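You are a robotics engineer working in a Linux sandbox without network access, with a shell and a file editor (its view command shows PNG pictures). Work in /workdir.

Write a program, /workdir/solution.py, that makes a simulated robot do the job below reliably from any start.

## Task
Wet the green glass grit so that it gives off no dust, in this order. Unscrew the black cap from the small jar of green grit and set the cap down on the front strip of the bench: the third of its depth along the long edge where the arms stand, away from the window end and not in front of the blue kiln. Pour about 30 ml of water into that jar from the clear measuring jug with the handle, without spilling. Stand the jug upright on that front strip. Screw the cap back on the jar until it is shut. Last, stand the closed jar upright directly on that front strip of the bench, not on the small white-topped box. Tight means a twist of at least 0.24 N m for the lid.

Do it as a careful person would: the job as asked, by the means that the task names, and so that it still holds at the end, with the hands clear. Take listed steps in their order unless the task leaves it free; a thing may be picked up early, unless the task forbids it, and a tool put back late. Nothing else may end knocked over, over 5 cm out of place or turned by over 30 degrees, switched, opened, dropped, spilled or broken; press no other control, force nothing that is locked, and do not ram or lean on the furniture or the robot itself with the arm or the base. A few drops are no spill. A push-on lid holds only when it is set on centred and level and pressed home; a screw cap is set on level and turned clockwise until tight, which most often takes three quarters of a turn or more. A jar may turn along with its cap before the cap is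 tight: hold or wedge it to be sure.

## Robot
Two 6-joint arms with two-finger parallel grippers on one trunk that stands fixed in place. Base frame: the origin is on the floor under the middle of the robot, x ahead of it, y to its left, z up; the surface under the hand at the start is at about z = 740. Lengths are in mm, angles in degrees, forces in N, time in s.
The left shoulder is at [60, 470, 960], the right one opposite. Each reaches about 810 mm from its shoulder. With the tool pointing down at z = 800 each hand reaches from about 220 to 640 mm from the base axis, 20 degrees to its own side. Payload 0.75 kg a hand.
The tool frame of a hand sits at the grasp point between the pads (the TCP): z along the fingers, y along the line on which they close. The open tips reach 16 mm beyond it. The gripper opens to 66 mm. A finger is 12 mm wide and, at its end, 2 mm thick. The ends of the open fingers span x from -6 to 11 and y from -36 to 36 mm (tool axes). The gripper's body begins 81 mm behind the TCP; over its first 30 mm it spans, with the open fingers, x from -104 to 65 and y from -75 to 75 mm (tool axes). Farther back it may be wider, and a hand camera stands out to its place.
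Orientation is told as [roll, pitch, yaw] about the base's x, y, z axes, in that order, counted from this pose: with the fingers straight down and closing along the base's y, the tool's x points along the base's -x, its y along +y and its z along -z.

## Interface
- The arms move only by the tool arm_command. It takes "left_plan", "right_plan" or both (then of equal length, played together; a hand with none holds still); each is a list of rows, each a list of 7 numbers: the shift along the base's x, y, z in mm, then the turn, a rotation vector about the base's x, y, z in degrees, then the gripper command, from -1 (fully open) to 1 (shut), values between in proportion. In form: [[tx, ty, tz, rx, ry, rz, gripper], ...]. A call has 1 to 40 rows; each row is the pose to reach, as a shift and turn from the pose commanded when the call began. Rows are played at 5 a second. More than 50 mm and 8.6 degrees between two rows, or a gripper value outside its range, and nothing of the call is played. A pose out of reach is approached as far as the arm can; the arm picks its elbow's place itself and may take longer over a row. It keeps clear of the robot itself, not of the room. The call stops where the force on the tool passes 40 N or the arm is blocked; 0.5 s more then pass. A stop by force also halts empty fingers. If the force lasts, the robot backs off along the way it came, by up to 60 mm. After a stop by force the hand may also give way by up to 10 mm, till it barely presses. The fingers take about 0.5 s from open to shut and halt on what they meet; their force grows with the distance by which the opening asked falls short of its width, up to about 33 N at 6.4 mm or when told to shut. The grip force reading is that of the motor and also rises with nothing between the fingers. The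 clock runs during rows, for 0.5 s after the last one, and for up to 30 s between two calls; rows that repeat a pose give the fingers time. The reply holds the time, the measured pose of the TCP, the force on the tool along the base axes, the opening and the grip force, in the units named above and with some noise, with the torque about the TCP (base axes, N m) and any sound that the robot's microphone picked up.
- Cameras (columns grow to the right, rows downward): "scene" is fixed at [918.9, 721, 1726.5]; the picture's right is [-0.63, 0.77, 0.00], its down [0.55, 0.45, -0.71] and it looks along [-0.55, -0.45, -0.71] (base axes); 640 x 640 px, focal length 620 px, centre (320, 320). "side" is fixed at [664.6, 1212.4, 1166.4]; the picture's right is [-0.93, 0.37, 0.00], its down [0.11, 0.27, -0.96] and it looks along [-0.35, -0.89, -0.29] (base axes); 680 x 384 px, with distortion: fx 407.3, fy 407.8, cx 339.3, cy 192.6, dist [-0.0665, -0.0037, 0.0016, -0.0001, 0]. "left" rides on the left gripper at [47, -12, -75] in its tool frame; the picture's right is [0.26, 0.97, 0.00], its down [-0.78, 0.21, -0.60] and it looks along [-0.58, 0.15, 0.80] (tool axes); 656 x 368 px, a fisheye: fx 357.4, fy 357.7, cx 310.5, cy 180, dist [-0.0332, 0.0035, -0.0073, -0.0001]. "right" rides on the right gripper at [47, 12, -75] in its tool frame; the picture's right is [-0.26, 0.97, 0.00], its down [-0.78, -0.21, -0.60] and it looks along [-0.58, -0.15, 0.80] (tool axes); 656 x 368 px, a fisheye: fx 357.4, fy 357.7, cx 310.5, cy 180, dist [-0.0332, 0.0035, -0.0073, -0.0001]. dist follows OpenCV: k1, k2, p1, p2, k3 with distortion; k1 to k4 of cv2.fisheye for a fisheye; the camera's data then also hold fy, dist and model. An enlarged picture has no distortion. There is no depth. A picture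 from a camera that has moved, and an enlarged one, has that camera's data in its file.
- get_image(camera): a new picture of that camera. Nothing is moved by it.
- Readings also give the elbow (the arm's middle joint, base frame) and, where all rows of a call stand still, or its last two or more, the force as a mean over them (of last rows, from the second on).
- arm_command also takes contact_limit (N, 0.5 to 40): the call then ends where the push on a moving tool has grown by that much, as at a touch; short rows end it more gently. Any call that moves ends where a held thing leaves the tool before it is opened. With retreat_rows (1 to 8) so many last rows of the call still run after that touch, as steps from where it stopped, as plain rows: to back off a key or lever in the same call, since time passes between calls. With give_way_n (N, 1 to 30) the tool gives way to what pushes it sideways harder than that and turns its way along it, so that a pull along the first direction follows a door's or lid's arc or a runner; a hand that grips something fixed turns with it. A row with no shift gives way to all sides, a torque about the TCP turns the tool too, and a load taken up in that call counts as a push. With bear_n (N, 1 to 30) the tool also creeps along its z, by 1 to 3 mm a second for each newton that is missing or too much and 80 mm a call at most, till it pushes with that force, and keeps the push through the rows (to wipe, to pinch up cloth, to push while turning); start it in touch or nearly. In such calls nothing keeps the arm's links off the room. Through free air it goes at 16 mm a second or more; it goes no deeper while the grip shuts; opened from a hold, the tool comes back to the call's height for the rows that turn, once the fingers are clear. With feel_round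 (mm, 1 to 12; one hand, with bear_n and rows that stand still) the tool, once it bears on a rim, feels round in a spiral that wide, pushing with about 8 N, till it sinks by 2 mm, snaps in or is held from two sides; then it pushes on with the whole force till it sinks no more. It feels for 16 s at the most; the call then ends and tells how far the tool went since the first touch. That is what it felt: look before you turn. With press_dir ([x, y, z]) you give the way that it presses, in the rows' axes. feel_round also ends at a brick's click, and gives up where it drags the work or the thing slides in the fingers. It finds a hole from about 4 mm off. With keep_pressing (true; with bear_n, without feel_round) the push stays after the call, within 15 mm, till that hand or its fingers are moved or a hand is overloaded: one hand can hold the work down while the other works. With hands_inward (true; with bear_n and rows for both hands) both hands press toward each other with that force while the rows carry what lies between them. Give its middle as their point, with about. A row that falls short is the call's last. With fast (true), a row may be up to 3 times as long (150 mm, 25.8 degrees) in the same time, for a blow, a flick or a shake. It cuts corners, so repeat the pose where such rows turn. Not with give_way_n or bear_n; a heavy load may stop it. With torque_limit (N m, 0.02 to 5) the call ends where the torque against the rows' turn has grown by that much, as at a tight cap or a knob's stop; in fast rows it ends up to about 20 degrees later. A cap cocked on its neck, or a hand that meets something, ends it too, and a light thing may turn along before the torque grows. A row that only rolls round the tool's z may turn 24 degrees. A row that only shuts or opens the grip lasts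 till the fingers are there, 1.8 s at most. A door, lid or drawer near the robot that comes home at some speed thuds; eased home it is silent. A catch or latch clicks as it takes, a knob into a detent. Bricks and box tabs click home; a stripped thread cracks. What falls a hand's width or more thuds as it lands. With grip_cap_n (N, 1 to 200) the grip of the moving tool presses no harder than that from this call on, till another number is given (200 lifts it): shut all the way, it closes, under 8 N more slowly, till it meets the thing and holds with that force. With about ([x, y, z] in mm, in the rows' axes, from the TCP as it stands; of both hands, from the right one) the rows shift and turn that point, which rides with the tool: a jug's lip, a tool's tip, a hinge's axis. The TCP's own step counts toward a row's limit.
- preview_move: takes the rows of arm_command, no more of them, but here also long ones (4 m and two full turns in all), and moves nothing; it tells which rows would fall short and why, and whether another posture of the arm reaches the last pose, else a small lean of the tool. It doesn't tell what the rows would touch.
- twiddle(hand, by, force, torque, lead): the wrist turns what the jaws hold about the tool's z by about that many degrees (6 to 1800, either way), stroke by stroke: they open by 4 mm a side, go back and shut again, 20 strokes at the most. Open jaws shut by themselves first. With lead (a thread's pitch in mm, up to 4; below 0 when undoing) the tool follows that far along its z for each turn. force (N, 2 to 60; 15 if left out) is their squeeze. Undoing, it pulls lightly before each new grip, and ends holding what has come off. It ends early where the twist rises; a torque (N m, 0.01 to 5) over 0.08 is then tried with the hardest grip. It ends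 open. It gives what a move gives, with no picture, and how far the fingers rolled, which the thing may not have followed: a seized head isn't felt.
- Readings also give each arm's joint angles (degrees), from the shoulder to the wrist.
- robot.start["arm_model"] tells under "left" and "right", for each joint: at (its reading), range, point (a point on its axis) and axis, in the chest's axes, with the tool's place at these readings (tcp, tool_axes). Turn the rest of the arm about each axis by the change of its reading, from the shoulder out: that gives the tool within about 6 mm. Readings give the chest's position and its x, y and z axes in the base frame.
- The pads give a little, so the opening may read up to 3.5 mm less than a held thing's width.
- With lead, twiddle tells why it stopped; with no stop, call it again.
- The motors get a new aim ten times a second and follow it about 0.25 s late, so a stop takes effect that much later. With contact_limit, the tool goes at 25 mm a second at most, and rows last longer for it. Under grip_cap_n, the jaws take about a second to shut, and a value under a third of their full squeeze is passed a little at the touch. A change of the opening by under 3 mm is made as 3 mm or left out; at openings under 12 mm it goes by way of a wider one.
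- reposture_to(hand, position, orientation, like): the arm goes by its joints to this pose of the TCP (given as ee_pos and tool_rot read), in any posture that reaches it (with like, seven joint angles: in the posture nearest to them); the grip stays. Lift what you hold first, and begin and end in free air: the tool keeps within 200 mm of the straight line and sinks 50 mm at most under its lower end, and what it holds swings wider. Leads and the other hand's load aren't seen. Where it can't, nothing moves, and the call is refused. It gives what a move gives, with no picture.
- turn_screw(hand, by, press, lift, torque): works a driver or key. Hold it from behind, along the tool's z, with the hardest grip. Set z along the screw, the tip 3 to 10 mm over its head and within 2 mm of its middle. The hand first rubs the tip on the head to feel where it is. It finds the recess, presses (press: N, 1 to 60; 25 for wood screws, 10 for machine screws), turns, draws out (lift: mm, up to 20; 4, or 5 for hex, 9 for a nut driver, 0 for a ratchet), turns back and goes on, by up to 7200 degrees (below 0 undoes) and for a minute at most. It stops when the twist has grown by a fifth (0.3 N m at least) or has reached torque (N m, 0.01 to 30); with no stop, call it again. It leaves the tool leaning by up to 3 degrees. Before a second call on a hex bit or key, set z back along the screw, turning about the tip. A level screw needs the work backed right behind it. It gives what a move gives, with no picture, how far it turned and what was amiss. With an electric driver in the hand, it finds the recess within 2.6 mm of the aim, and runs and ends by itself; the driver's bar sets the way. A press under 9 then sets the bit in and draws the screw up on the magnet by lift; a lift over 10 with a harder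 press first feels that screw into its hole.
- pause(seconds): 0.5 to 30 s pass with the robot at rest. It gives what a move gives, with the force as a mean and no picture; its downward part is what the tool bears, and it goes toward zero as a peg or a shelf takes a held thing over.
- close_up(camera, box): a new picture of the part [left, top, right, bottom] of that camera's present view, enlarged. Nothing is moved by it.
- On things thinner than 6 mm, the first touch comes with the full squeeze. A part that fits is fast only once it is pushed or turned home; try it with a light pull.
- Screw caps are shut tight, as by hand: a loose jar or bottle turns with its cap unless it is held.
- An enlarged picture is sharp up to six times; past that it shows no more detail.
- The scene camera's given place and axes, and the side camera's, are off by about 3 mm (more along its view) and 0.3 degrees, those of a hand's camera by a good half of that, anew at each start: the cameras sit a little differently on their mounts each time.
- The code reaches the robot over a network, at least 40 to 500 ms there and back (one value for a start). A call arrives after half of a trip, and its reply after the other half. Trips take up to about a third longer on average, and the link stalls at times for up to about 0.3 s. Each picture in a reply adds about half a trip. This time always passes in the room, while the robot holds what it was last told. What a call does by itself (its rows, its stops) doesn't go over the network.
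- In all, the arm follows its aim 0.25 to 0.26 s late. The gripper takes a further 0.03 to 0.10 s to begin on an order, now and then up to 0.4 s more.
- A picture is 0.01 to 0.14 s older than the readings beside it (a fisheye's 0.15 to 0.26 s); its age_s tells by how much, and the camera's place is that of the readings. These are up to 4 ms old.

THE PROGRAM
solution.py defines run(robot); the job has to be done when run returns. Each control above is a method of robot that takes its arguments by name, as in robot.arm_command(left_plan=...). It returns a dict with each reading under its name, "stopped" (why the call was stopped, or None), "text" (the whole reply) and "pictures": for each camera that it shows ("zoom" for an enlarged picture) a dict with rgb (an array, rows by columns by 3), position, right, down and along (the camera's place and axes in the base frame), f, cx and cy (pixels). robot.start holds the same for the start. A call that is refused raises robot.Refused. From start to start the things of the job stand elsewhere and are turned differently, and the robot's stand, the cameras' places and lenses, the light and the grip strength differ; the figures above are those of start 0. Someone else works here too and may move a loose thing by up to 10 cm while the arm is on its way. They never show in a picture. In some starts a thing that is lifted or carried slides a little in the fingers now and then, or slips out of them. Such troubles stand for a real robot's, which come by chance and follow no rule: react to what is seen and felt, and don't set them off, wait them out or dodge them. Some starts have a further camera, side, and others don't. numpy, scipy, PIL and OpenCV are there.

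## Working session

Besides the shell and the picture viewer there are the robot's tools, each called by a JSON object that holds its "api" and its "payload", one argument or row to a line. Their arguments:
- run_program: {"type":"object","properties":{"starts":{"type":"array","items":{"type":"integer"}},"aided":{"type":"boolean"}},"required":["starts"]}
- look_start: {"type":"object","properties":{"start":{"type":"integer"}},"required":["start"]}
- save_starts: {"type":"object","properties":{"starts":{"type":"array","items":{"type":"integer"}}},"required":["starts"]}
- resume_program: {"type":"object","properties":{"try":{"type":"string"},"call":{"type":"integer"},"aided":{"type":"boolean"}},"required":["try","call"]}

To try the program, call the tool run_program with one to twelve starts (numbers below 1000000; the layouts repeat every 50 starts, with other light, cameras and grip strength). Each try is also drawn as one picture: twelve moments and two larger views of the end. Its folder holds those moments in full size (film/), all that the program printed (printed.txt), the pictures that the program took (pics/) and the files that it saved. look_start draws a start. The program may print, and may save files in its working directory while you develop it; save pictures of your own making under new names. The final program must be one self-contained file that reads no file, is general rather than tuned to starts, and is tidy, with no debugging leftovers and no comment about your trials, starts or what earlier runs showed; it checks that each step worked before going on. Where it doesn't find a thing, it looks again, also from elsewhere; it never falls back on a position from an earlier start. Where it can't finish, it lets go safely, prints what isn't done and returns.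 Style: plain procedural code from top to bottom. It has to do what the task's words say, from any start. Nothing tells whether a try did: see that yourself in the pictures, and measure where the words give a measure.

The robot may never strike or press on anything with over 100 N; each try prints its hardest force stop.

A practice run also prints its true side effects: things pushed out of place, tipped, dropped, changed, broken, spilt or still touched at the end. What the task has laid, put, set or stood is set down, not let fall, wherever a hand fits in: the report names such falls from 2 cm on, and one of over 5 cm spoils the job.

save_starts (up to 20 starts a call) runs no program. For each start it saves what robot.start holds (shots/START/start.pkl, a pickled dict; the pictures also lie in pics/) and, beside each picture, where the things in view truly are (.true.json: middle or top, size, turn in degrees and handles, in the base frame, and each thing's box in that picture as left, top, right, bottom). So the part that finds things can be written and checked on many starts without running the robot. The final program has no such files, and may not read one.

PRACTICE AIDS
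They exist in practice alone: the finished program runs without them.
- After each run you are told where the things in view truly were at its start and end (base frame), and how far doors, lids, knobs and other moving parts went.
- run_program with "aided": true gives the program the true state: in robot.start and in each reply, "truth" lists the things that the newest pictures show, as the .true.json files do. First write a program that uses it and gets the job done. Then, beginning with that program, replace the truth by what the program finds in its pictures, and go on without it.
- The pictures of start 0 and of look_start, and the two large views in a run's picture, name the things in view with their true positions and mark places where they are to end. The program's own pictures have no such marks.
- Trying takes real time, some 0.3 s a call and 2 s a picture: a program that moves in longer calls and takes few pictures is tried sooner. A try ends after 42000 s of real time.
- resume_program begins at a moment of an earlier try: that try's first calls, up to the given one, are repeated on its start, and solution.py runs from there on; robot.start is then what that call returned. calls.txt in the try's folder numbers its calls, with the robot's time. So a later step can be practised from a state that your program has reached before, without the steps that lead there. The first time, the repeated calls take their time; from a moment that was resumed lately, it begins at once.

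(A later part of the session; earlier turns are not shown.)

```bash
cd /workdir && cat job.py
```

```text
from see import *
from devt import checkpoint  # dev

SPOUT = np.array([-68., 0., 132.5])
PIVOT = np.array([-20., 0., 120.])
MOUTH = 74.5
TOP_GRIP = 19.5
STROKE = 90.
JAR_FLOOR = 2.4
FILL = 19.6
V = dict(back=18, gap=1.5, step=.5, steps=6, rows=3)  # dev
LOOKS = {'jar': (38, 70, .45), 'cap': (7, 50, .5), 'jug': (75, 150, .36)}


def outline_of(name):
    return {'jar': shut_jar_outline if S['shut'] else open_jar_outline, 'cap': cap_outline, 'jug': jug_outline}[name]


def examine(camera, name, around, reach=15, leeway=0.):
    """Place and axes of a thing from a close look round a point, or None."""
    middle, radius, least = LOOKS[name]
    P, R, match = locate(zoom(camera, around + middle * UP, radius), outline_of(name), around, reach)
    print('   examine', camera, name, P, P - around, round(bearing(R[:, 0])), round(match, 2))  # dev
    return (P, R) if match > least - leeway else None


def search(camera, name, around):
    """Looks closely at whatever resembles the thing on the bench or the box round a point."""
    wide = look(camera) if camera in SHOULDER else zoom(camera, around + 60 * UP, 260)
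    outline = jug_body_outline if name == 'jug' else outline_of(name)
    levels = [BENCH] if name == 'jug' else sorted([BENCH, BOX_TOP], key=lambda z: abs(z - around[2]))
    for z in levels:
        for P in scan(wide, outline, at_height(around, z), 170, 3.)[:3]:
            found = examine(camera, name, P)
            if found:
                return found


def overhead(hand, point, spin=0.):
    """Fingers down at the point, leaning outward where the arm would not reach otherwise."""
    return aim(course_to(hand, point), 90 - max(norm((point - SHOULDER[hand])[:2]) - 555, 0) / 3, spin)


def rise(hand):
    """Lifts the hand over everything that stands on the front strip."""
    P, R = pose(hand)
    for z in {'left': (1000, 960), 'right': (940, 910)}[hand]:
        if P[2] < z - 25 and inverse(hand, at_height(P, z), R)[1] < 2:
            return move(hand, at_height(P, z), R, step=40, relax=False)


def go(hand, P, R, like):
    rise(hand)
    reposture(hand, inverse(hand, P, R, np.array(like, float))[0])


def hover(hand, point, z, back=0., spin=0.):
    place = at_height(point, z) - back * heading(course_to(hand, point))
    go(hand, place, overhead(hand, place, spin), [joints(hand)[0], 10, 90, 0, 70, spin])


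def find(hand, name, expected=True):
    """Looks down at a thing, from other viewpoints too, until it is found; returns its axes."""
    gape(hand, 66)
    for back, aside in ((140, 0), (190, 90), (190, -90), (70, 0)):
        around = S[name]
        hover(hand, around + aside * heading(course_to(hand, around) + 90), BENCH + 325, back)
        found = expected and examine(hand, name, around, 25) or search(hand, name, around)
        if found:
            S[name] = at_height(found[0], min(BENCH, BOX_TOP, key=lambda z: abs(z - found[0][2])))
            return found[1]
        expected = search('scene', name, around)
        if expected:
            S[name] = expected[0]
    raise Stuck('the %s is nowhere to be seen' % name)


def grip(hand, what, least, most):
    width = fingers(hand, 0, 5)
    if not least < width < most:
        raise Missed('the %s hand did not get hold of the %s' % (hand, what))
    S['holds'][hand] = what, width


def withdraw(hand):
    """Opens the fingers as far as they were before, and backs off along them."""
    S['holds'][hand] = None, 0.
    if opening(hand) < S['gape'][hand] - 3:
        fingers(hand, S['gape'][hand])
    P, R = pose(hand)
    if P[2] < 930:
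        move(hand, P - 65 * R[:, 2] + 10 * UP, R, step=22)


def gape(hand, width):
    S['gape'][hand] = width
    if abs(opening(hand) - width) > 3:
        fingers(hand, width, 1)


def set_down(hand, P, R):
    """Lowers what the hand holds until it stands, which is expected with the tool at P."""
    move(hand, P + 24 * UP, R, relax=False)
    for _ in range(3):
        if not move(hand, P - 10 * UP, R, step=4, contact_limit=8) or pose(hand)[0][2] < P[2] + 9:
            break
    withdraw(hand)


def calibrate(hand, back, z):
    box = at_height(S['box'], BOX_TOP)
    for further, aside in ((0, 0), (-30, 50), (30, -50), (-60, 0)):
        hover(hand, box + aside * heading(course_to(hand, box) + 90), z, back + further)
        if sight_box(hand):
            return
        if S['sights'][hand]:
            moved = find_box(S['view'][hand])
            S['box'] = S['box'] if moved is None else moved
    raise Stuck('the %s hand cannot make out the box' % hand)


def survey():
    for camera in ('scene', 'scene', 'right', 'left'):
        S['box'] = find_box(look(camera))
        if S['box'] is not None:
            break
    else:
        raise Missed('the box with the jar is nowhere to be seen')
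    box = at_height(S['box'], BOX_TOP)
    x = box[0] + 55
    S.update(level=JAR_FLOOR, jar=box, jug=at_height(box + [0, 285, 0], BENCH), park=at_height(box + [10, -165, 0], BENCH),
             stand=np.array([x, max(box[1] + 265, 470 - np.sqrt(max(490 ** 2 - (x - 60) ** 2, 0))), BENCH]))
    calibrate('right', 120, 1056)
    calibrate('left', 240, 1080)


def turn_jug(wanted):
    """Takes the jug by its rim and stands it on its place with the handle the wanted way."""
    foot, handle, options = S['jug'], S['handle'], []
    short = wrap(wanted - handle)
    for side in (50, 90, 130, -50, -90, -130):
        for swing in (short, short - 360 * np.sign(short), 0):
            for flip in (90, -90):
                A, B = (P + 58 * heading(a + side) + 128 * UP for P, a in ((foot, handle), (S['stand'], handle + swing)))
                spin = wrap(course_to('left', A) - handle - side - flip)
                end = spin - swing + course_to('left', B) - course_to('left', A)
                far = max(norm((P - SHOULDER['left'])[:2]) for P in (A, B))
                cost = 9 * max(abs(spin), abs(end), 160) + 3 * max(far, 520) + .3 * abs(swing) + .1 * abs(spin)
                options.append((cost + 300 * (abs(wrap(short - swing)) > 8), A, B, spin, swing))
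    _, A, B, spin, swing = min(options, key=lambda option: option[0])
    print('   rim', A, B, spin, swing)  # dev
    gape('left', 44)
    hover('left', A, A[2] + 90, spin=spin)
    R = overhead('left', A, spin)
    move('left', A + 45 * UP, R, within=4, relax=False)
    if move('left', A, R, step=5, contact_limit=15) and pose('left')[0][2] > A[2] + 8:
        raise Missed('a finger met the jug')
    grip('left', 'rim', 1.5, 9)
    shift('left', 32 * UP, step=12)
    upright, above = aim(course_to('left', A), 90, spin), S['stand'] + 28 * UP
    move('left', above + A - foot, upright, step=25)
    turns = [turn(swing * s * UP) for s in eased(int(abs(swing) / 7.5) + 1)]
    follow('left', through('left', [(above + T @ (A - foot), T @ upright) for T in turns]))
    S['jug'] = S['stand']
    set_down('left', B, turns[-1] @ upright)


def ready_jug():
    """Sees to it that the jug stands clear of the jar, with its handle where the left hand can take it."""
    wanted = course_to('left', S['stand']) + 102
    for _ in range(4):
        S['handle'] = bearing(find('left', 'jug', 'handle' in S)[:, 0])
        if norm(S['jug'] - S['stand']) < 25 and abs(wrap(S['handle'] - wanted)) < 10:
            return
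        turn_jug(wanted)
    raise Stuck('the jug does not come to stand where its handle can be taken')


def take_top(name, spin):
    """Grips the loose cap, or the jar by its top, from above with the right hand."""
    part = 'cap' if name == 'cap' or S['shut'] else 'jar'
    below = CAP_SEAT * UP * (name == 'jar')
    gape('right', 66)
    hover('right', S[name], (S[name] + below)[2] + 105, spin=spin)
    for _ in range(4):
        top, R = S[name] + below, overhead('right', S[name], spin)
        move('right', top + 52 * UP, R, relax=False)
        found = examine('right', part, top if part == 'cap' else S[name])
        if not found:
            withdraw('right')
            find('right', name)
            raise Missed('the %s was not where it had been seen' % name)
        top = found[0] + below * (part == 'jar')
        S[name] = at_height(top, S[name][2])
        if norm((top - pose('right')[0])[:2]) < 6:
            break
    move('right', top + TOP_GRIP * UP, R, step=10, within=2)
    grip('right', name, *((39, 46) if part == 'cap' else (33, 46)))


def carry_jar(goal):
    """Stands the jar, whose top the right hand holds, at the goal."""
    P, height = pose('right')[0], pose('right')[0][2] - S['jar'][2]
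    R = overhead('right', goal, joints('right')[5])
    shift('right', (BOX_TOP + height + 36 - P[2]) * UP, step=12)
    move('right', at_height(goal, BOX_TOP + height + 30), R, step=25)
    S['jar'] = goal
    set_down('right', goal + height * UP, R)


def centre_jar():
    """Puts the jar back on the middle of the box, where the left hand has room to hold it."""
    calibrate('right', 120, 1056)
    find('right', 'jar')
    if norm(S['jar'] - at_height(S['box'], BOX_TOP)) > 12:
        take_top('jar', 0)
        carry_jar(at_height(S['box'], BOX_TOP))


def jar_pose(back, up):
    R = aim(course_to('left', S['jar']) + 11, 20, 180)
    return S['jar'] + (38 + up) * UP - (3 + back) * R[:, 2], R


def hold_jar():
    """Grips the jar from the side with the left hand."""
    gape('left', 66)
    go('left', *jar_pose(90, 120), [66, 25, 90, 70, -22, 115])
    sight_box('left')
    for back, up in ((90, 120), (60, 12)):
        if up < 100:
            move('left', *jar_pose(back, up), relax=False)
        found = examine('left', 'jar', S['jar'], leeway=.08 * (up < 100))
        if not found or norm(found[0] - at_height(S['box'], BOX_TOP)) > 16:
            withdraw('left')
            calibrate('left', 240, 1080)
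            centre_jar()
            raise Missed('the jar was not in the middle of the box')
        S['jar'] = at_height(found[0], BOX_TOP)
    move('left', *jar_pose(38, 0), within=3, relax=False)
    move('left', *jar_pose(0, 0), step=12, within=3)
    grip('left', 'jar', 46, 54)


def cap_gap(guess, spread):
    """Where the cap's lower rim is, measured from the jar's foot, as the hand that holds the jar sees it."""
    picture = look('left')
    S['jar'], _, collar = fit([picture], near_collar_outline, S['jar'], LEVEL, [1.5, 1.5, 1, 0, 0, 0])
    for widen in (1, 2):
        rim, _, skirt = fit([picture], skirt_outline, S['jar'] + guess, LEVEL, widen * np.array([spread, spread, 1.2, 0, 0, 0]))
        print('   gap', rim - S['jar'], 'guess', guess, S['jar'], round(collar, 2), round(skirt, 2))  # dev
        if min(collar, skirt) > .36:
            return rim - S['jar']
    raise Missed('the cap cannot be made out on the jar')


def clear_spin():
    """The right hand's spin from which a clockwise stroke keeps its fingers off the left hand's camera."""
    passing = course_to('right', S['jar']) + 90 - bearing(-pose('left')[1][:, 2])
    return wrap(2 * passing) / 2 - 90 - STROKE / 2


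def regrip(angle):
    """Lets go of the cap on the jar, turns the wrist and grips the cap again."""
    S['holds']['right'] = None, 0.
    fingers('right', 51)
    roll('right', angle)
    grip('right', 'jar', 39, 46)


def unscrew():
    hold_jar()
    cap_gap(CAP_SEAT * UP, 1)  # dev
    take_top('jar', clear_spin() + STROKE)
    start = pose('right')[0]
    roll('right', -16, step=2, relax=False)
    roll('right', 16 - STROKE, rise=1)
    for _ in range(3):
        regrip(STROKE)
        roll('right', -STROKE, rise=1)
    shift('right', 11 * UP, step=4)
    if cap_gap(pose('right')[0] - start + CAP_SEAT * UP, 2.5)[2] < 71.5:
        raise Missed('the cap did not come off')
    S['shut'], S['cap'] = False, S['jar']
    S['holds']['right'] = 'cap', opening('right')


def park_cap():
    spin = joints('right')[5]
    shift('right', (940 - pose('right')[0][2]) * UP)
    R = overhead('right', S['park'], spin)
    move('right', at_height(S['park'], 930), R)
    S['cap'] = S['park']
    set_down('right', S['park'] + TOP_GRIP * UP, R)


def open_jar():
    if S['shut']:
        unscrew()
    else:
        find('right', 'cap')
        take_top('cap', 0)
    park_cap()
    withdraw('left')
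    found = examine('right', 'cap', S['park'])
    if not found:
        raise Missed('the cap does not lie where it was set down')
    S['cap'] = at_height(found[0], BENCH)


def watch(dip, up, back):
    """Points the right hand's camera at the jar from the side."""
    like = np.array([10, 25, 100, 45, 70, -125.])
    reposture('right', inverse('right', S['jar'] + up * UP - back * heading(115), aim(115, dip), like)[0])


def handle_pose(back, up):
    R = aim(S['handle'] - 90, 6)
    return S['jug'] + 95 * heading(S['handle']) + (98 + up) * UP + (4 - back) * R[:, 2], R


def take_jug():
    """Grips the jug's handle with the left hand, while the right one checks that the jug is still there."""
    gape('left', 36)
    go('left', *handle_pose(60, 140), [30, 5, 150, 5, -65, 0])
    move('left', *handle_pose(45, 0), within=4)
    found = examine('right', 'jug', S['jug'], leeway=.12) or examine('scene', 'jug', S['jug'], leeway=.12)
    if not found or norm((found[0] - S['jug'])[:2]) > 16 or abs(wrap(bearing(found[1][:, 0]) - S['handle'])) > 9:
        raise Missed('the jug was not where it had been seen')
    move('left', *handle_pose(0, 0), step=12, within=4)
    grip('left', 'handle', 3, 12)
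    P, R = pose('left')
    S['hang'] = R.T @ (S['jug'] - P), R.T @ turn(S['handle'] * UP) @ turn([0, -2.5, 0])
    S['taken'] = P, R
    shift('left', 28 * UP, step=8, relax=False)


def jug_pose():
    (P, R), (p, r) = pose('left'), S['hang']
    return P + R @ p, R @ r


def pour_pose(tilt, height):
    """The left hand's pose that tips the jug by this much with its spout so high over the jar's rim."""
    behind = course_to('left', S['jar']) + 112
    J, (p, r) = turn(behind * UP) @ turn([0, -tilt, 0]), S['hang']
    return S['jar'] + (MOUTH + height) * UP + V['back'] * heading(behind) - J @ SPOUT - J @ r.T @ p, J @ r.T


def frame_jar():
    """A picture of the jar and the jug over it, shifted so that the jar shows where it is known to stand."""
    foot, J = jug_pose()
    picture = zoom('right', (foot + J @ PIVOT + S['jar'] + 30 * UP) / 2, 135)
    jar, _, match = locate(picture, open_jar_outline, S['jar'], 12)
    print('   frame', jar - S['jar'], across(picture, jar, jar - S['jar']), round(match, 2))  # dev
    if match < .4:
        raise Missed('the jar is no longer where it was')
    return shifted(picture, across(picture, jar, S['jar'] - jar), LEVEL, jar)


def sight_jug(pictures):
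    """Measures how the jug hangs in the fingers; a single picture only corrects what it can tell."""
    (foot, J), (hand, R) = jug_pose(), pose('left')
    spout = foot + J @ SPOUT

    def outline(eye):
        return jug_outline(eye + PIVOT) - np.r_[PIVOT, 0, 0, 0]
    slides = [down * J[:, 2] + deeper * R[:, 2] for down in (0, 12) for deeper in (0, 12)][:len(pictures) ** 2]
    P, K, match = max((fit(pictures, outline, foot + J @ PIVOT - slide, J, [4, 4, 4, 2, 2, 2]) for slide in slides),
                      key=lambda f: f[2])
    change = P + K @ (SPOUT - PIVOT) - spout
    print('   jug', change, rotvec(K @ J.T), round(match, 2), [round(match_at(p, outline, P, K), 2) for p in pictures])  # dev
    if match < .22:
        raise Missed('the jug cannot be made out over the jar')
    if len(pictures) == 1:
        change, K = across(pictures[0], spout, change), J
    S['hang'] = R.T @ (spout + change - K @ SPOUT - hand), R.T @ K


def spout_place(q):
    """Where the spout is at these joint angles, and how far the jug is tipped."""
    (P, R), (p, r) = forward('left', q, S['errors']['left']), S['hang']
    return np.r_[P + R @ (p + r @ SPOUT), np.degrees(np.arccos(min((R @ r)[2, 2], 1)))]


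def tipped(q, by, free=(3, 4, 5)):
    """Joint angles that change the spout's place and tilt by so much, with the wrist alone unless others are free."""
    goal, free = spout_place(q) + by, np.eye(6)[list(free)]
    return q + least_squares(lambda x: np.r_[(spout_place(q + x @ free) - goal) * [1, 1, 2, 10], .05 * x], 0 * free[:, 0]).x @ free


def tip(degrees, rows=3):
    """Tips the jug about its spout, smoothly, so that the water does not slosh."""
    q = joints('left')
    follow('left', list(np.linspace(q, tipped(q, [0, 0, 0, degrees]), rows + 1)[1:]), relax=False)


def aim_spout(height):
    """Brings the spout to this height over the jar's near rim, without the shoulder, which has the most friction."""
    for _ in range(5):
        (P, R), (foot, J), (p, r), q = pour_pose(70, height), jug_pose(), S['hang'], joints('left')
        miss = P + R @ (p + r @ SPOUT) - foot - J @ SPOUT
        print('   spout miss', miss)  # dev
        if norm(miss * [1, 1, 2]) < 1.8:
            return
        follow('left', list(np.linspace(q, tipped(q, np.r_[miss, 0], (0, 2, 3, 4, 5)), 3)[1:]))


def bring_jug():
    """Brings the jug's spout over the jar's mouth, sighting it from above and from the side."""
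    shift('left', 130 * UP, relax=False)
    travel('left', inverse('left', *pour_pose(0, 160), np.array([48, 35, 85, 5, -25, 0.]))[0], step=30)
    follow('left', through('left', [pour_pose(50 * s, 160 - 130 * s) for s in eased(12)]))
    checkpoint('near')  # dev
    above = frame_jar()
    watch(27, 55, 170)
    sight_jug([above, frame_jar()])
    pouring = inverse('left', *pour_pose(70, 7))[0]
    move('left', *forward('left', tipped(pouring, [0, 0, 0, -13]), S['errors']['left']), step=5, swing=2)
    sight_jug([frame_jar()])
    aim_spout(V['gap'])


def pour():
    """Tips the jug little by little and watches the water rise in the jar until it holds 30 ml."""
    picture, width, least = zoom('right', S['jar'] + 42 * UP, 60), opening('left'), S['level']
    foot = fit([picture], open_jar_outline, S['jar'], LEVEL, [1.5, 1.5, 1.5, 0, 0, 0])[0]
    foot = S['jar'] + across(picture, foot, foot - S['jar'])
    before = greenness(picture, foot)

    def gauge():
        now, alike = register(before, greenness(zoom('right', S['jar'] + 42 * UP, 60), foot))
        S['level'] = water_line(before, now, least)
        print('   tilt', round(spout_place(joints('left'))[3], 2), 'spout', jug_pose()[0] + jug_pose()[1] @ SPOUT - S['jar'], 'level', round(S['level'], 1), round(alike, 2), 't', S['now']['t'])  # dev
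        if abs(opening('left') - width) > 1:
            raise Missed('the jug has shifted in the fingers')
    while S['level'] < least + .3 and spout_place(joints('left'))[3] < 82:
        tip(*((2, 5) if spout_place(joints('left'))[3] < 62 else (1, 3)))
        gauge()
    for _ in range(V['steps']):
        tip(V['step'], V['rows'])
        gauge()
    for _ in range(2):
        call('pause', seconds=.7)
        gauge()
    tip(-4)
    gauge()
    call('pause', seconds=1)
    gauge()


def return_jug():
    tilt = spout_place(joints('left'))[3]
    if tilt > 60:
        tip(57 - tilt, 7)
    if tilt > 15:
        shift('left', 15 * UP, step=5, relax=False)
        move('left', *pour_pose(45, 35), step=8, swing=4, relax=False)
        follow('left', through('left', [pour_pose(45 * (1 - s), 35 + 125 * s) for s in eased(10)]))
    P, R = S['taken']
    R = turn(2.5 * R[:, 2]) @ R
    if pose('left')[0][2] > P[2] + 80:
        travel('left', inverse('left', P + 130 * UP, R, np.array([30, 5, 140, 5, -55, 0.]))[0], step=30)
    set_down('left', P, R)


def wet_grit():
    rise('right')
    watch(66, 185, 165)
    sight_box('right')
    ready_jug()
    found = examine('right', 'jar', S['jar'])
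    if not found or norm(found[0] - at_height(S['box'], BOX_TOP)) > 16:
        centre_jar()
        raise Missed('the jar was not in the middle of the box')
    S['jar'] = at_height(found[0], BOX_TOP)
    zoom('right', S['jug'] + 25 * UP, 75), zoom('scene', S['jug'] + 25 * UP, 75), zoom('left', S['jug'] + 25 * UP, 75)  # dev
    take_jug()
    checkpoint('jug')  # dev
    bring_jug()
    checkpoint('brought')  # dev
    pour()
    checkpoint('poured')  # dev


def stand_jug():
    if S['holds']['left'][0]:
        return_jug()
    watch(66, 185, 165)
    find('left', 'jug')
    zoom('right', S['jug'] + 25 * UP, 75), zoom('scene', S['jug'] + 25 * UP, 75), zoom('left', S['jug'] + 25 * UP, 75)  # dev
    if norm(S['jug'] - S['stand']) > 40:
        ready_jug()


def seat_cap():
    """Lowers the held cap over the jar's neck, centring it by what the hand at the jar sees."""
    picture, (P, R) = look('right'), pose('right')
    rim, axes, match = fit([picture], cap_outline, P - TOP_GRIP * UP, LEVEL, [2, 2, 2, 2, 2, 0])
    print('   cap', R.T @ (rim - P), rotvec(axes), round(match, 2))  # dev
    if match < .4 or norm(rotvec(axes)[:2]) > 6:
        raise Missed('the cap sits askew in the fingers')
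    rim = R.T @ (rim - P)
    S['jar'] = foot = fit([look('left')], collar_outline, S['jar'], LEVEL, [2, 2, 1, 0, 0, 0])[0]
    hover('right', foot, foot[2] + 160, spin=clear_spin())
    R = overhead('right', foot, clear_spin())

    def measure(spread):
        """The jar's foot by the right arm's readings, and the cap's place from there."""
        P, R = pose('right')
        gap = cap_gap(P + R @ rim - foot, spread)
        return P + R @ rim - gap, gap
    move('right', foot + 100 * UP - R @ rim, R, step=15, relax=False)
    for height, spread in ((81, 3.5), (77, 1.5)):
        move('right', foot + height * UP - R @ rim, R, step=4)
        foot, gap = measure(spread)
    checkpoint('over')  # dev
    for _ in range(8):
        centre('right', rim, foot + [-.2, .1, 0], .45)
        q, reach = joints('right'), norm((foot - SHOULDER['right'])[:2])
        drop = np.eye(6)[1] * np.degrees((gap[2] - 67) / reach)
        follow('right', [q + drop * s for s in np.linspace(.2, 1, 5)])
        foot, gap = measure(1.2)
        if gap[2] < 71:
            return
    raise Missed('the cap does not go over the neck')


def screw_down():
    """Turns the seated cap stroke by stroke until it resists, and does so again when gripped afresh."""
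    resisted = 0
    for _ in range(9):
        start = joints('right')[5]
        resisted = resisted + 1 if roll('right', STROKE, rise=-1, step=4, torque_limit=.3) else 0
        cap_gap(66 * UP, 1)  # dev
        if not S['shut'] and cap_gap(67 * UP, 1.2)[2] > 70.5:
            raise Missed('the cap does not take the thread')
        S['shut'] = True
        regrip(start - joints('right')[5])
        if resisted == 2:
            break
    else:
        raise Missed('the cap does not get tight')
    checkpoint('tight')  # dev
    if cap_gap(CAP_SEAT * UP, 1)[2] > CAP_SEAT + 2.3:
        raise Missed('the cap jams before it is down')


def shut_jar():
    if S['shut']:
        open_jar()
    hold_jar()
    take_top('cap', clear_spin())
    shift('right', (BOX_TOP + 150 - pose('right')[0][2]) * UP)
    checkpoint('picked')  # dev
    seat_cap()
    screw_down()
    withdraw('left')


def stand_jar():
    if not S['holds']['right'][0]:
        find('right', 'jar')
        take_top('jar', 0)
    carry_jar(S['park'])
    find('right', 'jar')
    if norm(S['jar'] - S['park']) > 40:
        raise Missed('the jar does not stand where it was set down')
    rise('left')


def let_go():
    """Sets down whatever the hands carry and takes them clear."""
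    if S['holds']['right'][0] == 'cap':
        park_cap()
    withdraw('right')
    if S['holds']['left'][0] == 'handle':
        return_jug()
    withdraw('left')
    for hand, side in (('right', -1), ('left', 1)):
        hover(hand, np.array([330., 330. * side, 0]), 1050)


STEPS = [(survey, 'finding the jar'),
         (ready_jug, 'making room beside the jar'),
         (open_jar, 'unscrewing the cap and setting it down'),
         (wet_grit, 'pouring the water'),
         (stand_jug, 'standing the jug on the front strip'),
         (shut_jar, 'screwing the cap back on'),
         (stand_jar, 'standing the jar on the front strip')]


def work(steps):
    for done, (step, _) in enumerate(steps):
        for attempt in range(5):
            try:
                step()
                checkpoint(step.__name__)  # dev
                break
            except (Stuck, S['robot'].Refused) as trouble:
                print('TROUBLE', step.__name__, trouble)  # dev
                let_go()
                if attempt == 4 or not isinstance(trouble, Missed):
                    print('Stopped: %s. Not done: %s.' % (trouble, '; '.join(words for _, words in steps[done:])))
                    return
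    print('Done.')
```

```bash
cd /workdir && cat see.py && cat devt.py && cat solution.py && cat dv.py lg.py sheet.py
```

```text
from arm import *

WALL = np.arange(2, 28, .2)


def edge_field(picture, blur):
    """For each pixel, how clearly an edge runs through it, as a vector at twice the edge's angle."""
    key = ('field', blur)
    if key not in picture:
        grey = cv2.GaussianBlur(np.log(picture['rgb'].astype(np.float32) + 15), (0, 0), .9)
        gx, gy = cv2.Sobel(grey, -1, 1, 0), cv2.Sobel(grey, -1, 0, 1)
        xx, yy, xy = (gx * gx).sum(2), (gy * gy).sum(2), (gx * gy).sum(2)
        total = xx + yy + 5 * np.median(xx + yy) + 1e-6
        picture[key] = cv2.GaussianBlur(np.dstack([(yy - xx) / total, -2 * xy / total]), (0, 0), blur)
    return picture[key]


def support(picture, points, tangents, slop):
    """How well the picture shows an edge along the tangent at each point, give or take slop millimetres."""
    distance = norm(points.reshape(-1, 3).mean(0) - picture['position'])
    blur = float(np.clip(round(slop * picture['f'] / distance), 1, 6))
    uv = project(picture, points)
    t = project(picture, points + .3 * tangents) - uv
    u, v, field = t[..., 0], t[..., 1], sample(edge_field(picture, blur), uv)
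    return (field[..., 0] * (u * u - v * v) + field[..., 1] * 2 * u * v) / (u * u + v * v + 1e-12) * inside(picture, uv)


def arc(radius, z, first=0., last=355., n=72):
    a = np.linspace(first, last, n)
    return np.c_[radius * heading(a) + z * UP, heading(a + 90)]


def line(start, end, n):
    start, end = np.array(start, float), np.array(end, float)
    return np.c_[np.linspace(start, end, n), np.tile((end - start) / norm(end - start), (n, 1))]


def visible_half(eye, radius):
    """The bearings between which an upright cylinder's wall faces the eye."""
    half = np.degrees(np.arccos(min(radius / max(norm(eye[:2]), 1e-3), 1)))
    return bearing(eye) - half, bearing(eye) + half


def cap_outline(eye):
    first, last = visible_half(eye, 22)
    return np.r_[arc(21.9, 12.5, last, first + 360, 50), arc(21.9, 12.3, first, last, 14), arc(22.1, .3, first, last, 30)]


def skirt_outline(eye):
    """What the hand at the jar sees of a cap just over it."""
    first, last = visible_half(eye, 22)
    sides = [line(22.1 * heading(a) + UP, 22.1 * heading(a) + 11 * UP, 10) for a in (first, last)]
    return np.concatenate([arc(22.1, .3, first, last, 50), arc(21.9, 12.3, first, last, 16)] + sides)


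def collar_outline(eye):
    first, last = visible_half(eye, 22)
    return np.r_[arc(22, 60, first, last, 30), arc(22, 61, last, first + 360, 30), arc(19, 61.2, first, last, 20),
                 arc(19, 60, last + 20, first + 340, 20)]


def near_collar_outline(eye):
    first, last = visible_half(eye, 22)
    return np.r_[arc(22, 60, first - 10, last + 10, 50), arc(19, 61.2, first, last, 30)]


def jar_body_outline(eye):
    sides = [line(26 * heading(a) + 6 * UP, 26 * heading(a) + 44 * UP, 8) for a in visible_half(eye, 26)]
    return np.concatenate(sides + [arc(25, .5, *visible_half(eye, 26), 14)])


def open_jar_outline(eye):
    return np.r_[collar_outline(eye), jar_body_outline(eye)]


def shut_jar_outline(eye):
    return np.r_[cap_outline(eye - CAP_SEAT * UP) + np.r_[CAP_SEAT * UP, 0, 0, 0], collar_outline(eye)[:30],
                 jar_body_outline(eye)]


def curve(points):
    tangents = np.gradient(points, axis=0)
    return np.c_[points, tangents / np.linalg.norm(tangents, axis=1)[:, None]]


def jug_wall(z):
    return 50.3 + z * 9.7 / 145


def jug_body_outline(eye):
    """The jug's rim, sides and foot, as they look however it is turned."""
    sides = []
    for k in (0, 1):
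        foot, top = (jug_wall(z) * heading(visible_half(eye, 50.3 + 9.7 / 145 * eye[2])[k]) + z * UP for z in (8, 130))
        sides.append(line(foot, top, 16))
    return np.concatenate([arc(59.3, 144.3, n=60), arc(49.8, 1, *visible_half(eye, 50), 14)] + sides)


def jug_outline(eye):
    """The jug in its own frame: z up from the foot, x toward the handle."""
    phi = np.r_[np.arange(-180, -40, 7.), np.arange(-40, 40, 3.), np.arange(40, 180, 7.)]
    rim = curve((59.3 + 11.7 * np.exp(-(phi / 16.5) ** 2))[:, None] * heading(180 + phi) + 144.3 * UP)
    marks = [arc(jug_wall(z), z, -110, -104, 3) for z in (120.5, 107.3, 94, 80, 65.7, 50.7)]
    spine = np.r_[line([95, 0, 34], [95, 0, 116], 16), line([66, 0, 131.5], [84, 0, 131.5], 4)]
    across = np.cross(spine[:, 3:], spine[:, :3] - eye) * [5.5, 11, 5.5]
    across = np.c_[across / np.linalg.norm(across, axis=1)[:, None] * [5.5, 11, 5.5], 0 * across]
    return np.concatenate([rim, jug_body_outline(eye)[60:], spine + across, spine - across] + marks)


def fit(pictures, outline, P, R, spread):
    """Pose near (P, R) at which the outline best matches the pictures' edges, and the match from 0 to 1."""
    random, spread = np.random.default_rng(0), np.array(spread, float)
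    mean, cov = np.zeros(6), np.diag(spread ** 2)
    for slop in (spread[:3].max() / 2.5, 0):
        shapes = [outline((picture['position'] - P - mean[:3]) @ turn(mean[3:]) @ R) for picture in pictures]
        for count in (600, 300, 200, 200, 150, 150, 150, 150):
            x = random.multivariate_normal(mean, cov, count) * (spread > 0)
            axes = (Rotation.from_rotvec(x[:, 3:], degrees=True).as_matrix() @ R).transpose(0, 2, 1)
            score = np.mean([support(picture, shape[:, :3] @ axes + P + x[:, None, :3], shape[:, 3:] @ axes, slop).mean(1)
                             for picture, shape in zip(pictures, shapes)], 0)
            score -= (np.maximum(abs(x) / (spread + 1e-9) - 2.5, 0) ** 2).sum(1)
            best = x[np.argsort(-score)[:16]]
            cov = .75 * (best - mean).T @ (best - mean) / 16 + .15 * cov
            mean = best.mean(0)
        cov = 6 * cov + np.diag((spread * .03) ** 2)
    return P + mean[:3], turn(mean[3:]) @ R, float(score.max())


def scan(picture, outline, around, reach, step):
    """The likeliest places of an upright thing on a level grid around a point."""
    ticks = np.arange(-reach, reach + 1, step)
    grid = around + np.stack(np.meshgrid(ticks, ticks, [0.]), -1)[:, :, 0]
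    score = np.zeros(grid.shape[:2])
    for i in range(0, len(ticks), 12):
        for j in range(0, len(ticks), 12):
            tile = grid[i:i + 12, j:j + 12]
            shape = outline(picture['position'] - tile.mean((0, 1)))
            score[i:i + 12, j:j + 12] = support(picture, tile[:, :, None] + shape[:, :3], shape[:, 3:], step / 2).mean(-1)
    peaks = score == cv2.dilate(score, np.ones((7, 7)))
    return grid[peaks][np.argsort(-score[peaks])[:4]]


def locate(picture, outline, around, reach):
    """Place, axes and match of an upright thing near a point."""
    found = []
    if outline is jug_outline:
        for P in scan(picture, jug_body_outline, around, reach, 4.):
            P = fit([picture], jug_body_outline, P, LEVEL, [3, 3, 3, 0, 0, 0])[0]
            turns = [turn(yaw * UP) for yaw in range(0, 360, 4)]
            R = max(turns, key=lambda R: match_at(picture, outline, P, R, 1.5))
            found.append(fit([picture], outline, P, R, [2, 2, 2, 0, 0, 2]))
    else:
        found = [fit([picture], outline, P, LEVEL, [2, 2, 1.5, 0, 0, 0]) for P in scan(picture, outline, around, reach, 2.5)]
    return max(found, key=lambda f: f[2])


def match_at(picture, outline, P, R, slop=0.):
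    shape = outline((picture['position'] - P) @ R)
    return float(support(picture, shape[:, :3] @ R.T + P, shape[:, 3:] @ R.T, slop).mean())


def box_outline(box):
    """Points along the edges of the box's white top, and the outward direction at each."""
    t = np.linspace(-.92, .92, 24)
    points = [[55 * s, 85 * a, 0] for s in (1, -1) for a in t] + [[55 * a, 85 * s, 0] for s in (1, -1) for a in t]
    outward = np.repeat([[1., 0, 0], [-1, 0, 0], [0, 1, 0], [0, -1, 0]], len(t), 0)
    R = turn([0, 0, box[2]])
    return np.array(points) @ R.T + at_height(box, BOX_TOP), outward @ R.T


def box_top_outline(eye):
    points, outward = box_outline(np.zeros(3))
    return np.c_[points, np.cross(UP, outward)]


def find_box(picture):
    """Middle and turn of the white top that has something green on it, or None."""
    grid = np.stack(np.meshgrid(np.arange(120, 680, 2.), np.arange(-480, 320, 2.), [BOX_TOP]), -1)[:, :, 0]
    white = np.log(sample(picture['rgb'].min(2).astype(np.float32), project(picture, grid)) + 20)
    r, g, b = np.moveaxis(sample(picture['rgb'].astype(np.float32), project(picture, grid + 15 * UP)) + 10, 2, 0)
    green = cv2.dilate(cv2.blur(np.clip(4 * (g / np.maximum(r, b) - 1.08), 0, 1), (15, 15)), np.ones((25, 25)))
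    weight = (.4 + np.minimum(2 * green, .6)) * inside(picture, project(picture, grid))
    found = []
    for yaw in range(-90, 90, 5):
        points, outward = box_outline([0, 0, yaw])
        kernel = np.zeros((121, 121), np.float32)
        for side in (-1, 1):
            u, v = np.round((points + 5 * side * outward)[:, :2] / 2 + 60).astype(int).T
            kernel[v, u] = -side / len(points)
        score = cv2.filter2D(white, -1, kernel) * weight
        found.append((score.max(), yaw, *grid.reshape(-1, 3)[score.argmax(), :2]))
    score, yaw, x, y = max(found)
    if score < .3:
        return None
    P, R, _ = fit([picture], box_top_outline, np.array([x, y, 0]), turn(yaw * UP), [1.5, 1.5, 0, 0, 0, 1.5])
    return np.array([P[0], P[1], bearing(R[:, 0])])


def fit_box(picture, camera, x, prior):
    """Refines x until camera(x) shows the box's top where the picture does; None if too little of it is seen."""
    points, outward = box_outline(S['box'])
    white = picture['rgb'].min(2).astype(np.float32)
    for reach in (14, 7, 3, 2):
        view = camera(x)
        uv = project(view, points)
        along = project(view, points + np.cross(UP, outward)) - uv
        n = along[:, ::-1] * [1, -1] / (np.linalg.norm(along, axis=1)[:, None] + 1e-9)
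        n *= np.sign(((project(view, points + outward) - uv) * n).sum(1))[:, None]
        s = np.arange(-reach, reach + .01, .25)
        far, near, past, beyond = (sample(white, uv[:, None] + n[:, None] * (s + d)[:, None]) for d in (-3, -.8, .8, 2.5))
        level = np.percentile(sample(white, project(view, points - 6 * outward)), 80)
        drop = (near - past) * (far > .72 * level) * (beyond < .93 * far)
        edge = uv + n * s[drop.argmax(1)][:, None]
        good = (drop.max(1) > .06 * level) & inside(picture, edge)

        def miss(x):
            return ((project(camera(x), points) - edge) * n).sum(1)[good]
        x = least_squares(lambda x: np.r_[miss(x), prior * x], x, loss='cauchy', f_scale=reach / 4).x
    good[good] = abs(miss(x)) < .8
    print('   box', np.round(x, 1), good.reshape(4, -1).sum(1))  # dev
    return x if good.reshape(4, -1).sum(1).min() >= 7 and good.sum() >= 50 else None


def sight_box(hand):
    """Measures the hand's true pose from the box in its picture and refits the arm's calibration."""
    picture, tcp = look(hand), pose(hand)[0]
    spread = 4 if S['sights'][hand] else 12
    points, outward = box_outline(S['box'])
    soft = cv2.GaussianBlur(picture['rgb'].min(2).astype(np.float32), (0, 0), 2)
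    offsets = np.arange(-spread, spread + .1, .75) * picture['f'] / 57.3
    shifts = np.stack(np.meshgrid(offsets, offsets), -1).reshape(-1, 1, 2)
    best, seen = -np.inf, None
    for angle in np.arange(-spread, spread + .1, 2.):
        view = shifted(picture, 0, turn(angle * picture['along']), picture['position'])
        score = np.minimum(sample(soft, project(view, points - 5 * outward) + shifts)
                           - sample(soft, project(view, points + 5 * outward) + shifts), 80).mean(1)
        if score.max() > best:
            best, seen = score.max(), project(view, points) + shifts[score.argmax()]

    def camera(x):
        return shifted(picture, x[:3], turn(x[3:]), tcp)
    prior = np.repeat([.02, .03], 3)
    x = least_squares(lambda x: np.r_[(project(camera(x), points) - seen).ravel() * .05, 3 * prior * x], np.zeros(6)).x
    x = fit_box(picture, camera, x, prior)
    if x is None or norm(x[:3]) > (14 if S['sights'][hand] else 50):
        return False
    P, R = forward(hand, joints(hand), S['errors'][hand])
    S['sights'][hand] = S['sights'][hand][-5:] + [(joints(hand), P + x[:3], turn(x[3:]) @ R)]

    def miss(errors):
        terms = []
        for q, P, R in S['sights'][hand]:
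            p, r = forward(hand, q, errors)
            terms.append(np.r_[(p - P) / 2, rotvec(r @ R.T) / .4])
        return np.concatenate(terms[:-1] + [4 * terms[-1], errors / [.7, .7, .7, 3, 2, 5, 4, 4, 4, 10, 10, 4]])
    S['errors'][hand] = least_squares(miss, S['errors'][hand]).x
    return True


def across(picture, point, change):
    """The part of a point's shift that the picture can tell, which is that across the line of sight."""
    sight = point - picture['position']
    return change - sight * (change @ sight) / (sight @ sight)


def greenness(picture, foot):
    """How green the jar's near wall looks, unrolled into rows at the heights WALL."""
    points = foot + 23.5 * heading(bearing(picture['position'] - foot) + np.arange(-50, 50, .5)) + WALL[:, None, None] * UP
    colour = np.log(cv2.GaussianBlur(picture['rgb'].astype(np.float32), (0, 0), 1.2) + 8)
    return sample(colour, project(picture, points)) @ np.float32([-1, 2, -1])


def register(before, now):
    """The second image shifted onto the first, and how alike they are."""
    scores = cv2.matchTemplate(now, before[8:-8, 8:-8], cv2.TM_CCOEFF_NORMED)
    _, alike, _, peak = cv2.minMaxLoc(cv2.resize(scores, None, fx=5, fy=5, interpolation=cv2.INTER_CUBIC))
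    u, v = 8 - (np.array(peak) - 2) / 5
    return cv2.warpAffine(now, np.float32([[1, 0, u], [0, 1, v]]), now.shape[::-1], borderMode=cv2.BORDER_REPLICATE), alike


def water_line(before, now, least):
    """The height of the water's edge: the grit pales under water, and most of all along that edge."""
    green = before - np.percentile(before, 10)
    weight = np.clip(green, 0, .5) ** 2
    paled = (np.clip((before - now) / np.maximum(green, .15), -.1, .7) * weight).sum(1) / (weight.sum(1) + 2)
    score = paled + .03 * np.cumsum((np.clip(paled, 0, .28) - .16) * (WALL > least))
    return max(WALL[score.argmax()], least) if paled[score.argmax()] > .25 else least
"""dev only: logging wrappers"""
import sys, time, pickle, traceback, numpy as np
import arm
from arm import S
LOG=[]; T0=time.time()
def store(e):
    with open('log.stream','ab') as f: pickle.dump(e,f)
def install(*mods):
    raw_call, raw_look, raw_zoom = arm.call, arm.look, arm.zoom
    def call(control, **a):
        r=raw_call(control, **a); S['calls']=S.get('calls',0)+1
        if 'truth' in r:
            jars=[t for t in r['truth'] if t['name']=='lid']
            T={t['name']:t for t in r['truth'] if t['name']!='lid'}
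            for t in jars:
                if t['centre'][0]<S.get('jarx',600)+200: T['lid']=t
            S['truth']=T
        if control not in ('get_image','close_up'):
            h='left' if 'left_plan' in a or a.get('hand')=='left' else 'right'
            f=sys._getframe(1); names=[]
            while f and len(names)<3:
                if f.f_code.co_name not in ('follow','call'): names.append(f.f_code.co_name)
                f=f.f_back
            p,R=arm.pose(h)
            print('%3d %5.1f %s %-22s'%(S['calls'],r['t'],h[0],'<'.join(names[:2])),np.round(p,1),'q',arm.joints(h),'F',r[h+'_wrist_force'],r[h+'_wrist_torque'],'o',r[h+'_opening'])
            if h=='right' and S['holds']['left'][0]=='jar': print('          left',np.round(arm.pose('left')[0],1),r['left_wrist_force'],r['left_opening'])
            extra=[l for l in r['text'].split('\n') if not l.startswith(('left_','right_','chest','t:')) and 'joints allow' not in l and 'stops so far' not in l]
            if extra: print('   >>',extra)
            watch()
        return r
    def keep(cam,p):
        store(dict(tag=sys._getframe(2).f_code.co_name,camera=cam,call=S['calls'],picture=p,truth=S.get('truth'),errors=dict(S['errors']),box=S.get('box'),
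            now={k:v for k,v in S['now'].items() if k not in('pictures','truth')},poses={h:arm.pose(h) for h in('left','right')})); watch()
    def look(c): p=raw_look(c); keep(c,p); return p
    def zoom(c,*a): p=raw_zoom(c,*a); keep(c+'_zoom',p); return p
    for m in (arm,)+mods: m.call,m.look,m.zoom=call,look,zoom
LAST={}
def watch():
    o=''
    for n in ('green frit jar','lid','measuring jug','dark lens box'):
        t=S.get('truth',{}).get(n)
        if not t: continue
        v=[*t['centre'],t['yaw'],t['tilt']]
        if n not in LAST or np.abs(np.array(v)-LAST[n]).max()>1.5:
            LAST[n]=v; o+='  %s %s'%(n.split()[-1],[int(x) for x in v])
    if o: print('         true'+o)
def dev(body):
    np.set_printoptions(precision=1,suppress=True,linewidth=250)
    out,sys.stdout=sys.stdout,open('out.txt','w',buffering=1)
    st=S['robot'].start
    if 'truth' in st and 'truth' not in S:
        S['truth']={t['name']:t for t in st['truth'] if t['name']!='lid'}; S['jarx']=S['truth']['green frit jar']['centre'][0]
    try: body()
    except Exception:
        traceback.print_exc(file=sys.stdout); traceback.print_exc(file=out,limit=-2)
    sys.stdout.flush(); sys.stdout=out
    pickle.dump({k:v for k,v in S.items() if k!='robot'},open('state.pkl','wb'))
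def checkpoint(name):
    print('CHECKPOINT',name,S['calls'],'real',round(time.time()-T0)); sys.stdout.flush()
    pickle.dump({k:v for k,v in S.items() if k!='robot'},open('cp_%s.pkl'%name,'wb'))
def restore(robot,run,name):
    S.update(pickle.load(open('/workdir/runs/%s/cp_%s.pkl'%(run,name),'rb')),robot=robot)
    if 'left_ee_pos' in robot.start: S['now']=robot.start
def offline(run,name=None):
    np.set_printoptions(precision=1,suppress=True,linewidth=250)
    S.update(pickle.load(open('/workdir/runs/%s/%s.pkl'%(run,'cp_'+name if name else 'state'),'rb')))
    return load(run)
def load(run):
    import os
    d='/workdir/runs/%s/'%run
    if os.path.exists(d+'log.pkl'): return pickle.load(open(d+'log.pkl','rb'))
    L=[]
    with open(d+'log.stream','rb') as f:
        while True:
            try: L.append(pickle.load(f))
            except Exception: return L
import sys,os,re; sys.path.insert(0,'/workdir')
import numpy as np, arm, see, job, devt
from arm import S, UP
VAR={3:{},5:dict(steps=8),6:dict(back=21),8:dict(back=15,steps=5),9:dict(step=1.,steps=3),10:dict(step=1.,steps=4,back=21)}
def after():
    job.return_jug(); job.watch(66,185,165)
    job.zoom('right',S['jar'],110); job.zoom('scene',S['jar'],110)
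    job.find('left','jug')
    job.zoom('right', S['jug'] + 25 * UP, 75), job.zoom('scene', S['jug'] + 25 * UP, 75)
def clear():
    job.rise('right'); job.watch(66,185,165); job.sight_box('right')
def run(robot):
    m=re.search(r'start(\d+)',os.getcwd()); n=int(m.group(1)) if m else -1
    print(os.getcwd())
    steps=job.STEPS[:4]+[(after,'after')]
    if n in VAR: job.V.update(VAR[n])
    else: steps=job.STEPS[:3]+[(clear,'clear')]+job.STEPS[5:]
    arm.begin(robot); devt.install(see,job); devt.dev(lambda: job.work(steps))
from see import *
import devt,pickle,time
from lib import montage
def overlay(p,outline,P,R,im=None,col=(0,255,0),k=1):
    if im is None: im=cv2.resize(np.clip(255*(p['rgb'][...,::-1]/255.)**.75,0,255).astype(np.uint8),None,fx=k,fy=k,interpolation=cv2.INTER_CUBIC)
    s=outline((p['position']-P)@R); uv=project(p,s[:,:3]@R.T+P)*k
    for u,v in uv: cv2.circle(im,(int(u*4-2),int(v*4-2)),5,col,-1,cv2.LINE_AA,2)
    return im
def crop(p,im,P,r,k=1):
    u,v=project(p,P)*k; h=r*p['f']/norm(P-p['position'])*k
    M=np.array([[300/h,0,300-u*300/h],[0,300/h,300-v*300/h]]); return cv2.warpAffine(im,M,(600,600),flags=cv2.INTER_CUBIC)
def tilt(R): return rotvec(R)[:2]
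def base(t): return at_height(t['centre'],t['foot_top_z'][0])
runlog=devt.load
def true_jug(t):
    return at_height(t['centre'],740)-14*heading(t['yaw']),turn([0,0,t['yaw']])
import sys,re
# compact log view: lg.py RUN [from to]
t=open(f'runs/{sys.argv[1]}/out.txt').read().split('\n')
a,b=(int(x) for x in sys.argv[2:4]) if len(sys.argv)>3 else (0,9999)
n=0
for l in t:
    m=re.match(r' *(\d+) +[\d.]+ [lr] ',l)
    if m: n=int(m.group(1))
    if a<=n<=b:
        l=re.sub(r' +',' ',l).replace('[ ','[').replace(' ]',']')
        if '-f' not in sys.argv: l=re.sub(r' F \[.*?\] \[.*?\]','',l)
        l=l.replace('the force on the tool changed by as much as was asked; the commanded pose now lies on the row\'s line, as far along as the tool got','CONTACT')
        print(l[:230])
import sys,pickle,cv2,devt
from lib import montage
def sheet(run,sel=None,cols=3,size=520,out='view/a.png'):
    L=devt.load(run); ims=[]
    for i,e in enumerate(L):
        if sel is not None and not sel(i,e): continue
        im=e['picture']['rgb'][...,::-1].copy(); cv2.putText(im,f"{i} c{e['call']} {e['camera']} {e['tag']}",(4,20),0,.7,(0,255,255),2); ims.append(im)
    montage(ims,cols,out,size)
if __name__=='__main__':
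    run=sys.argv[1]; sel=eval('lambda i,e:'+(sys.argv[2] if len(sys.argv)>2 else 'True'))
    sheet(run,sel,*[int(a) for a in sys.argv[3:5]])
```

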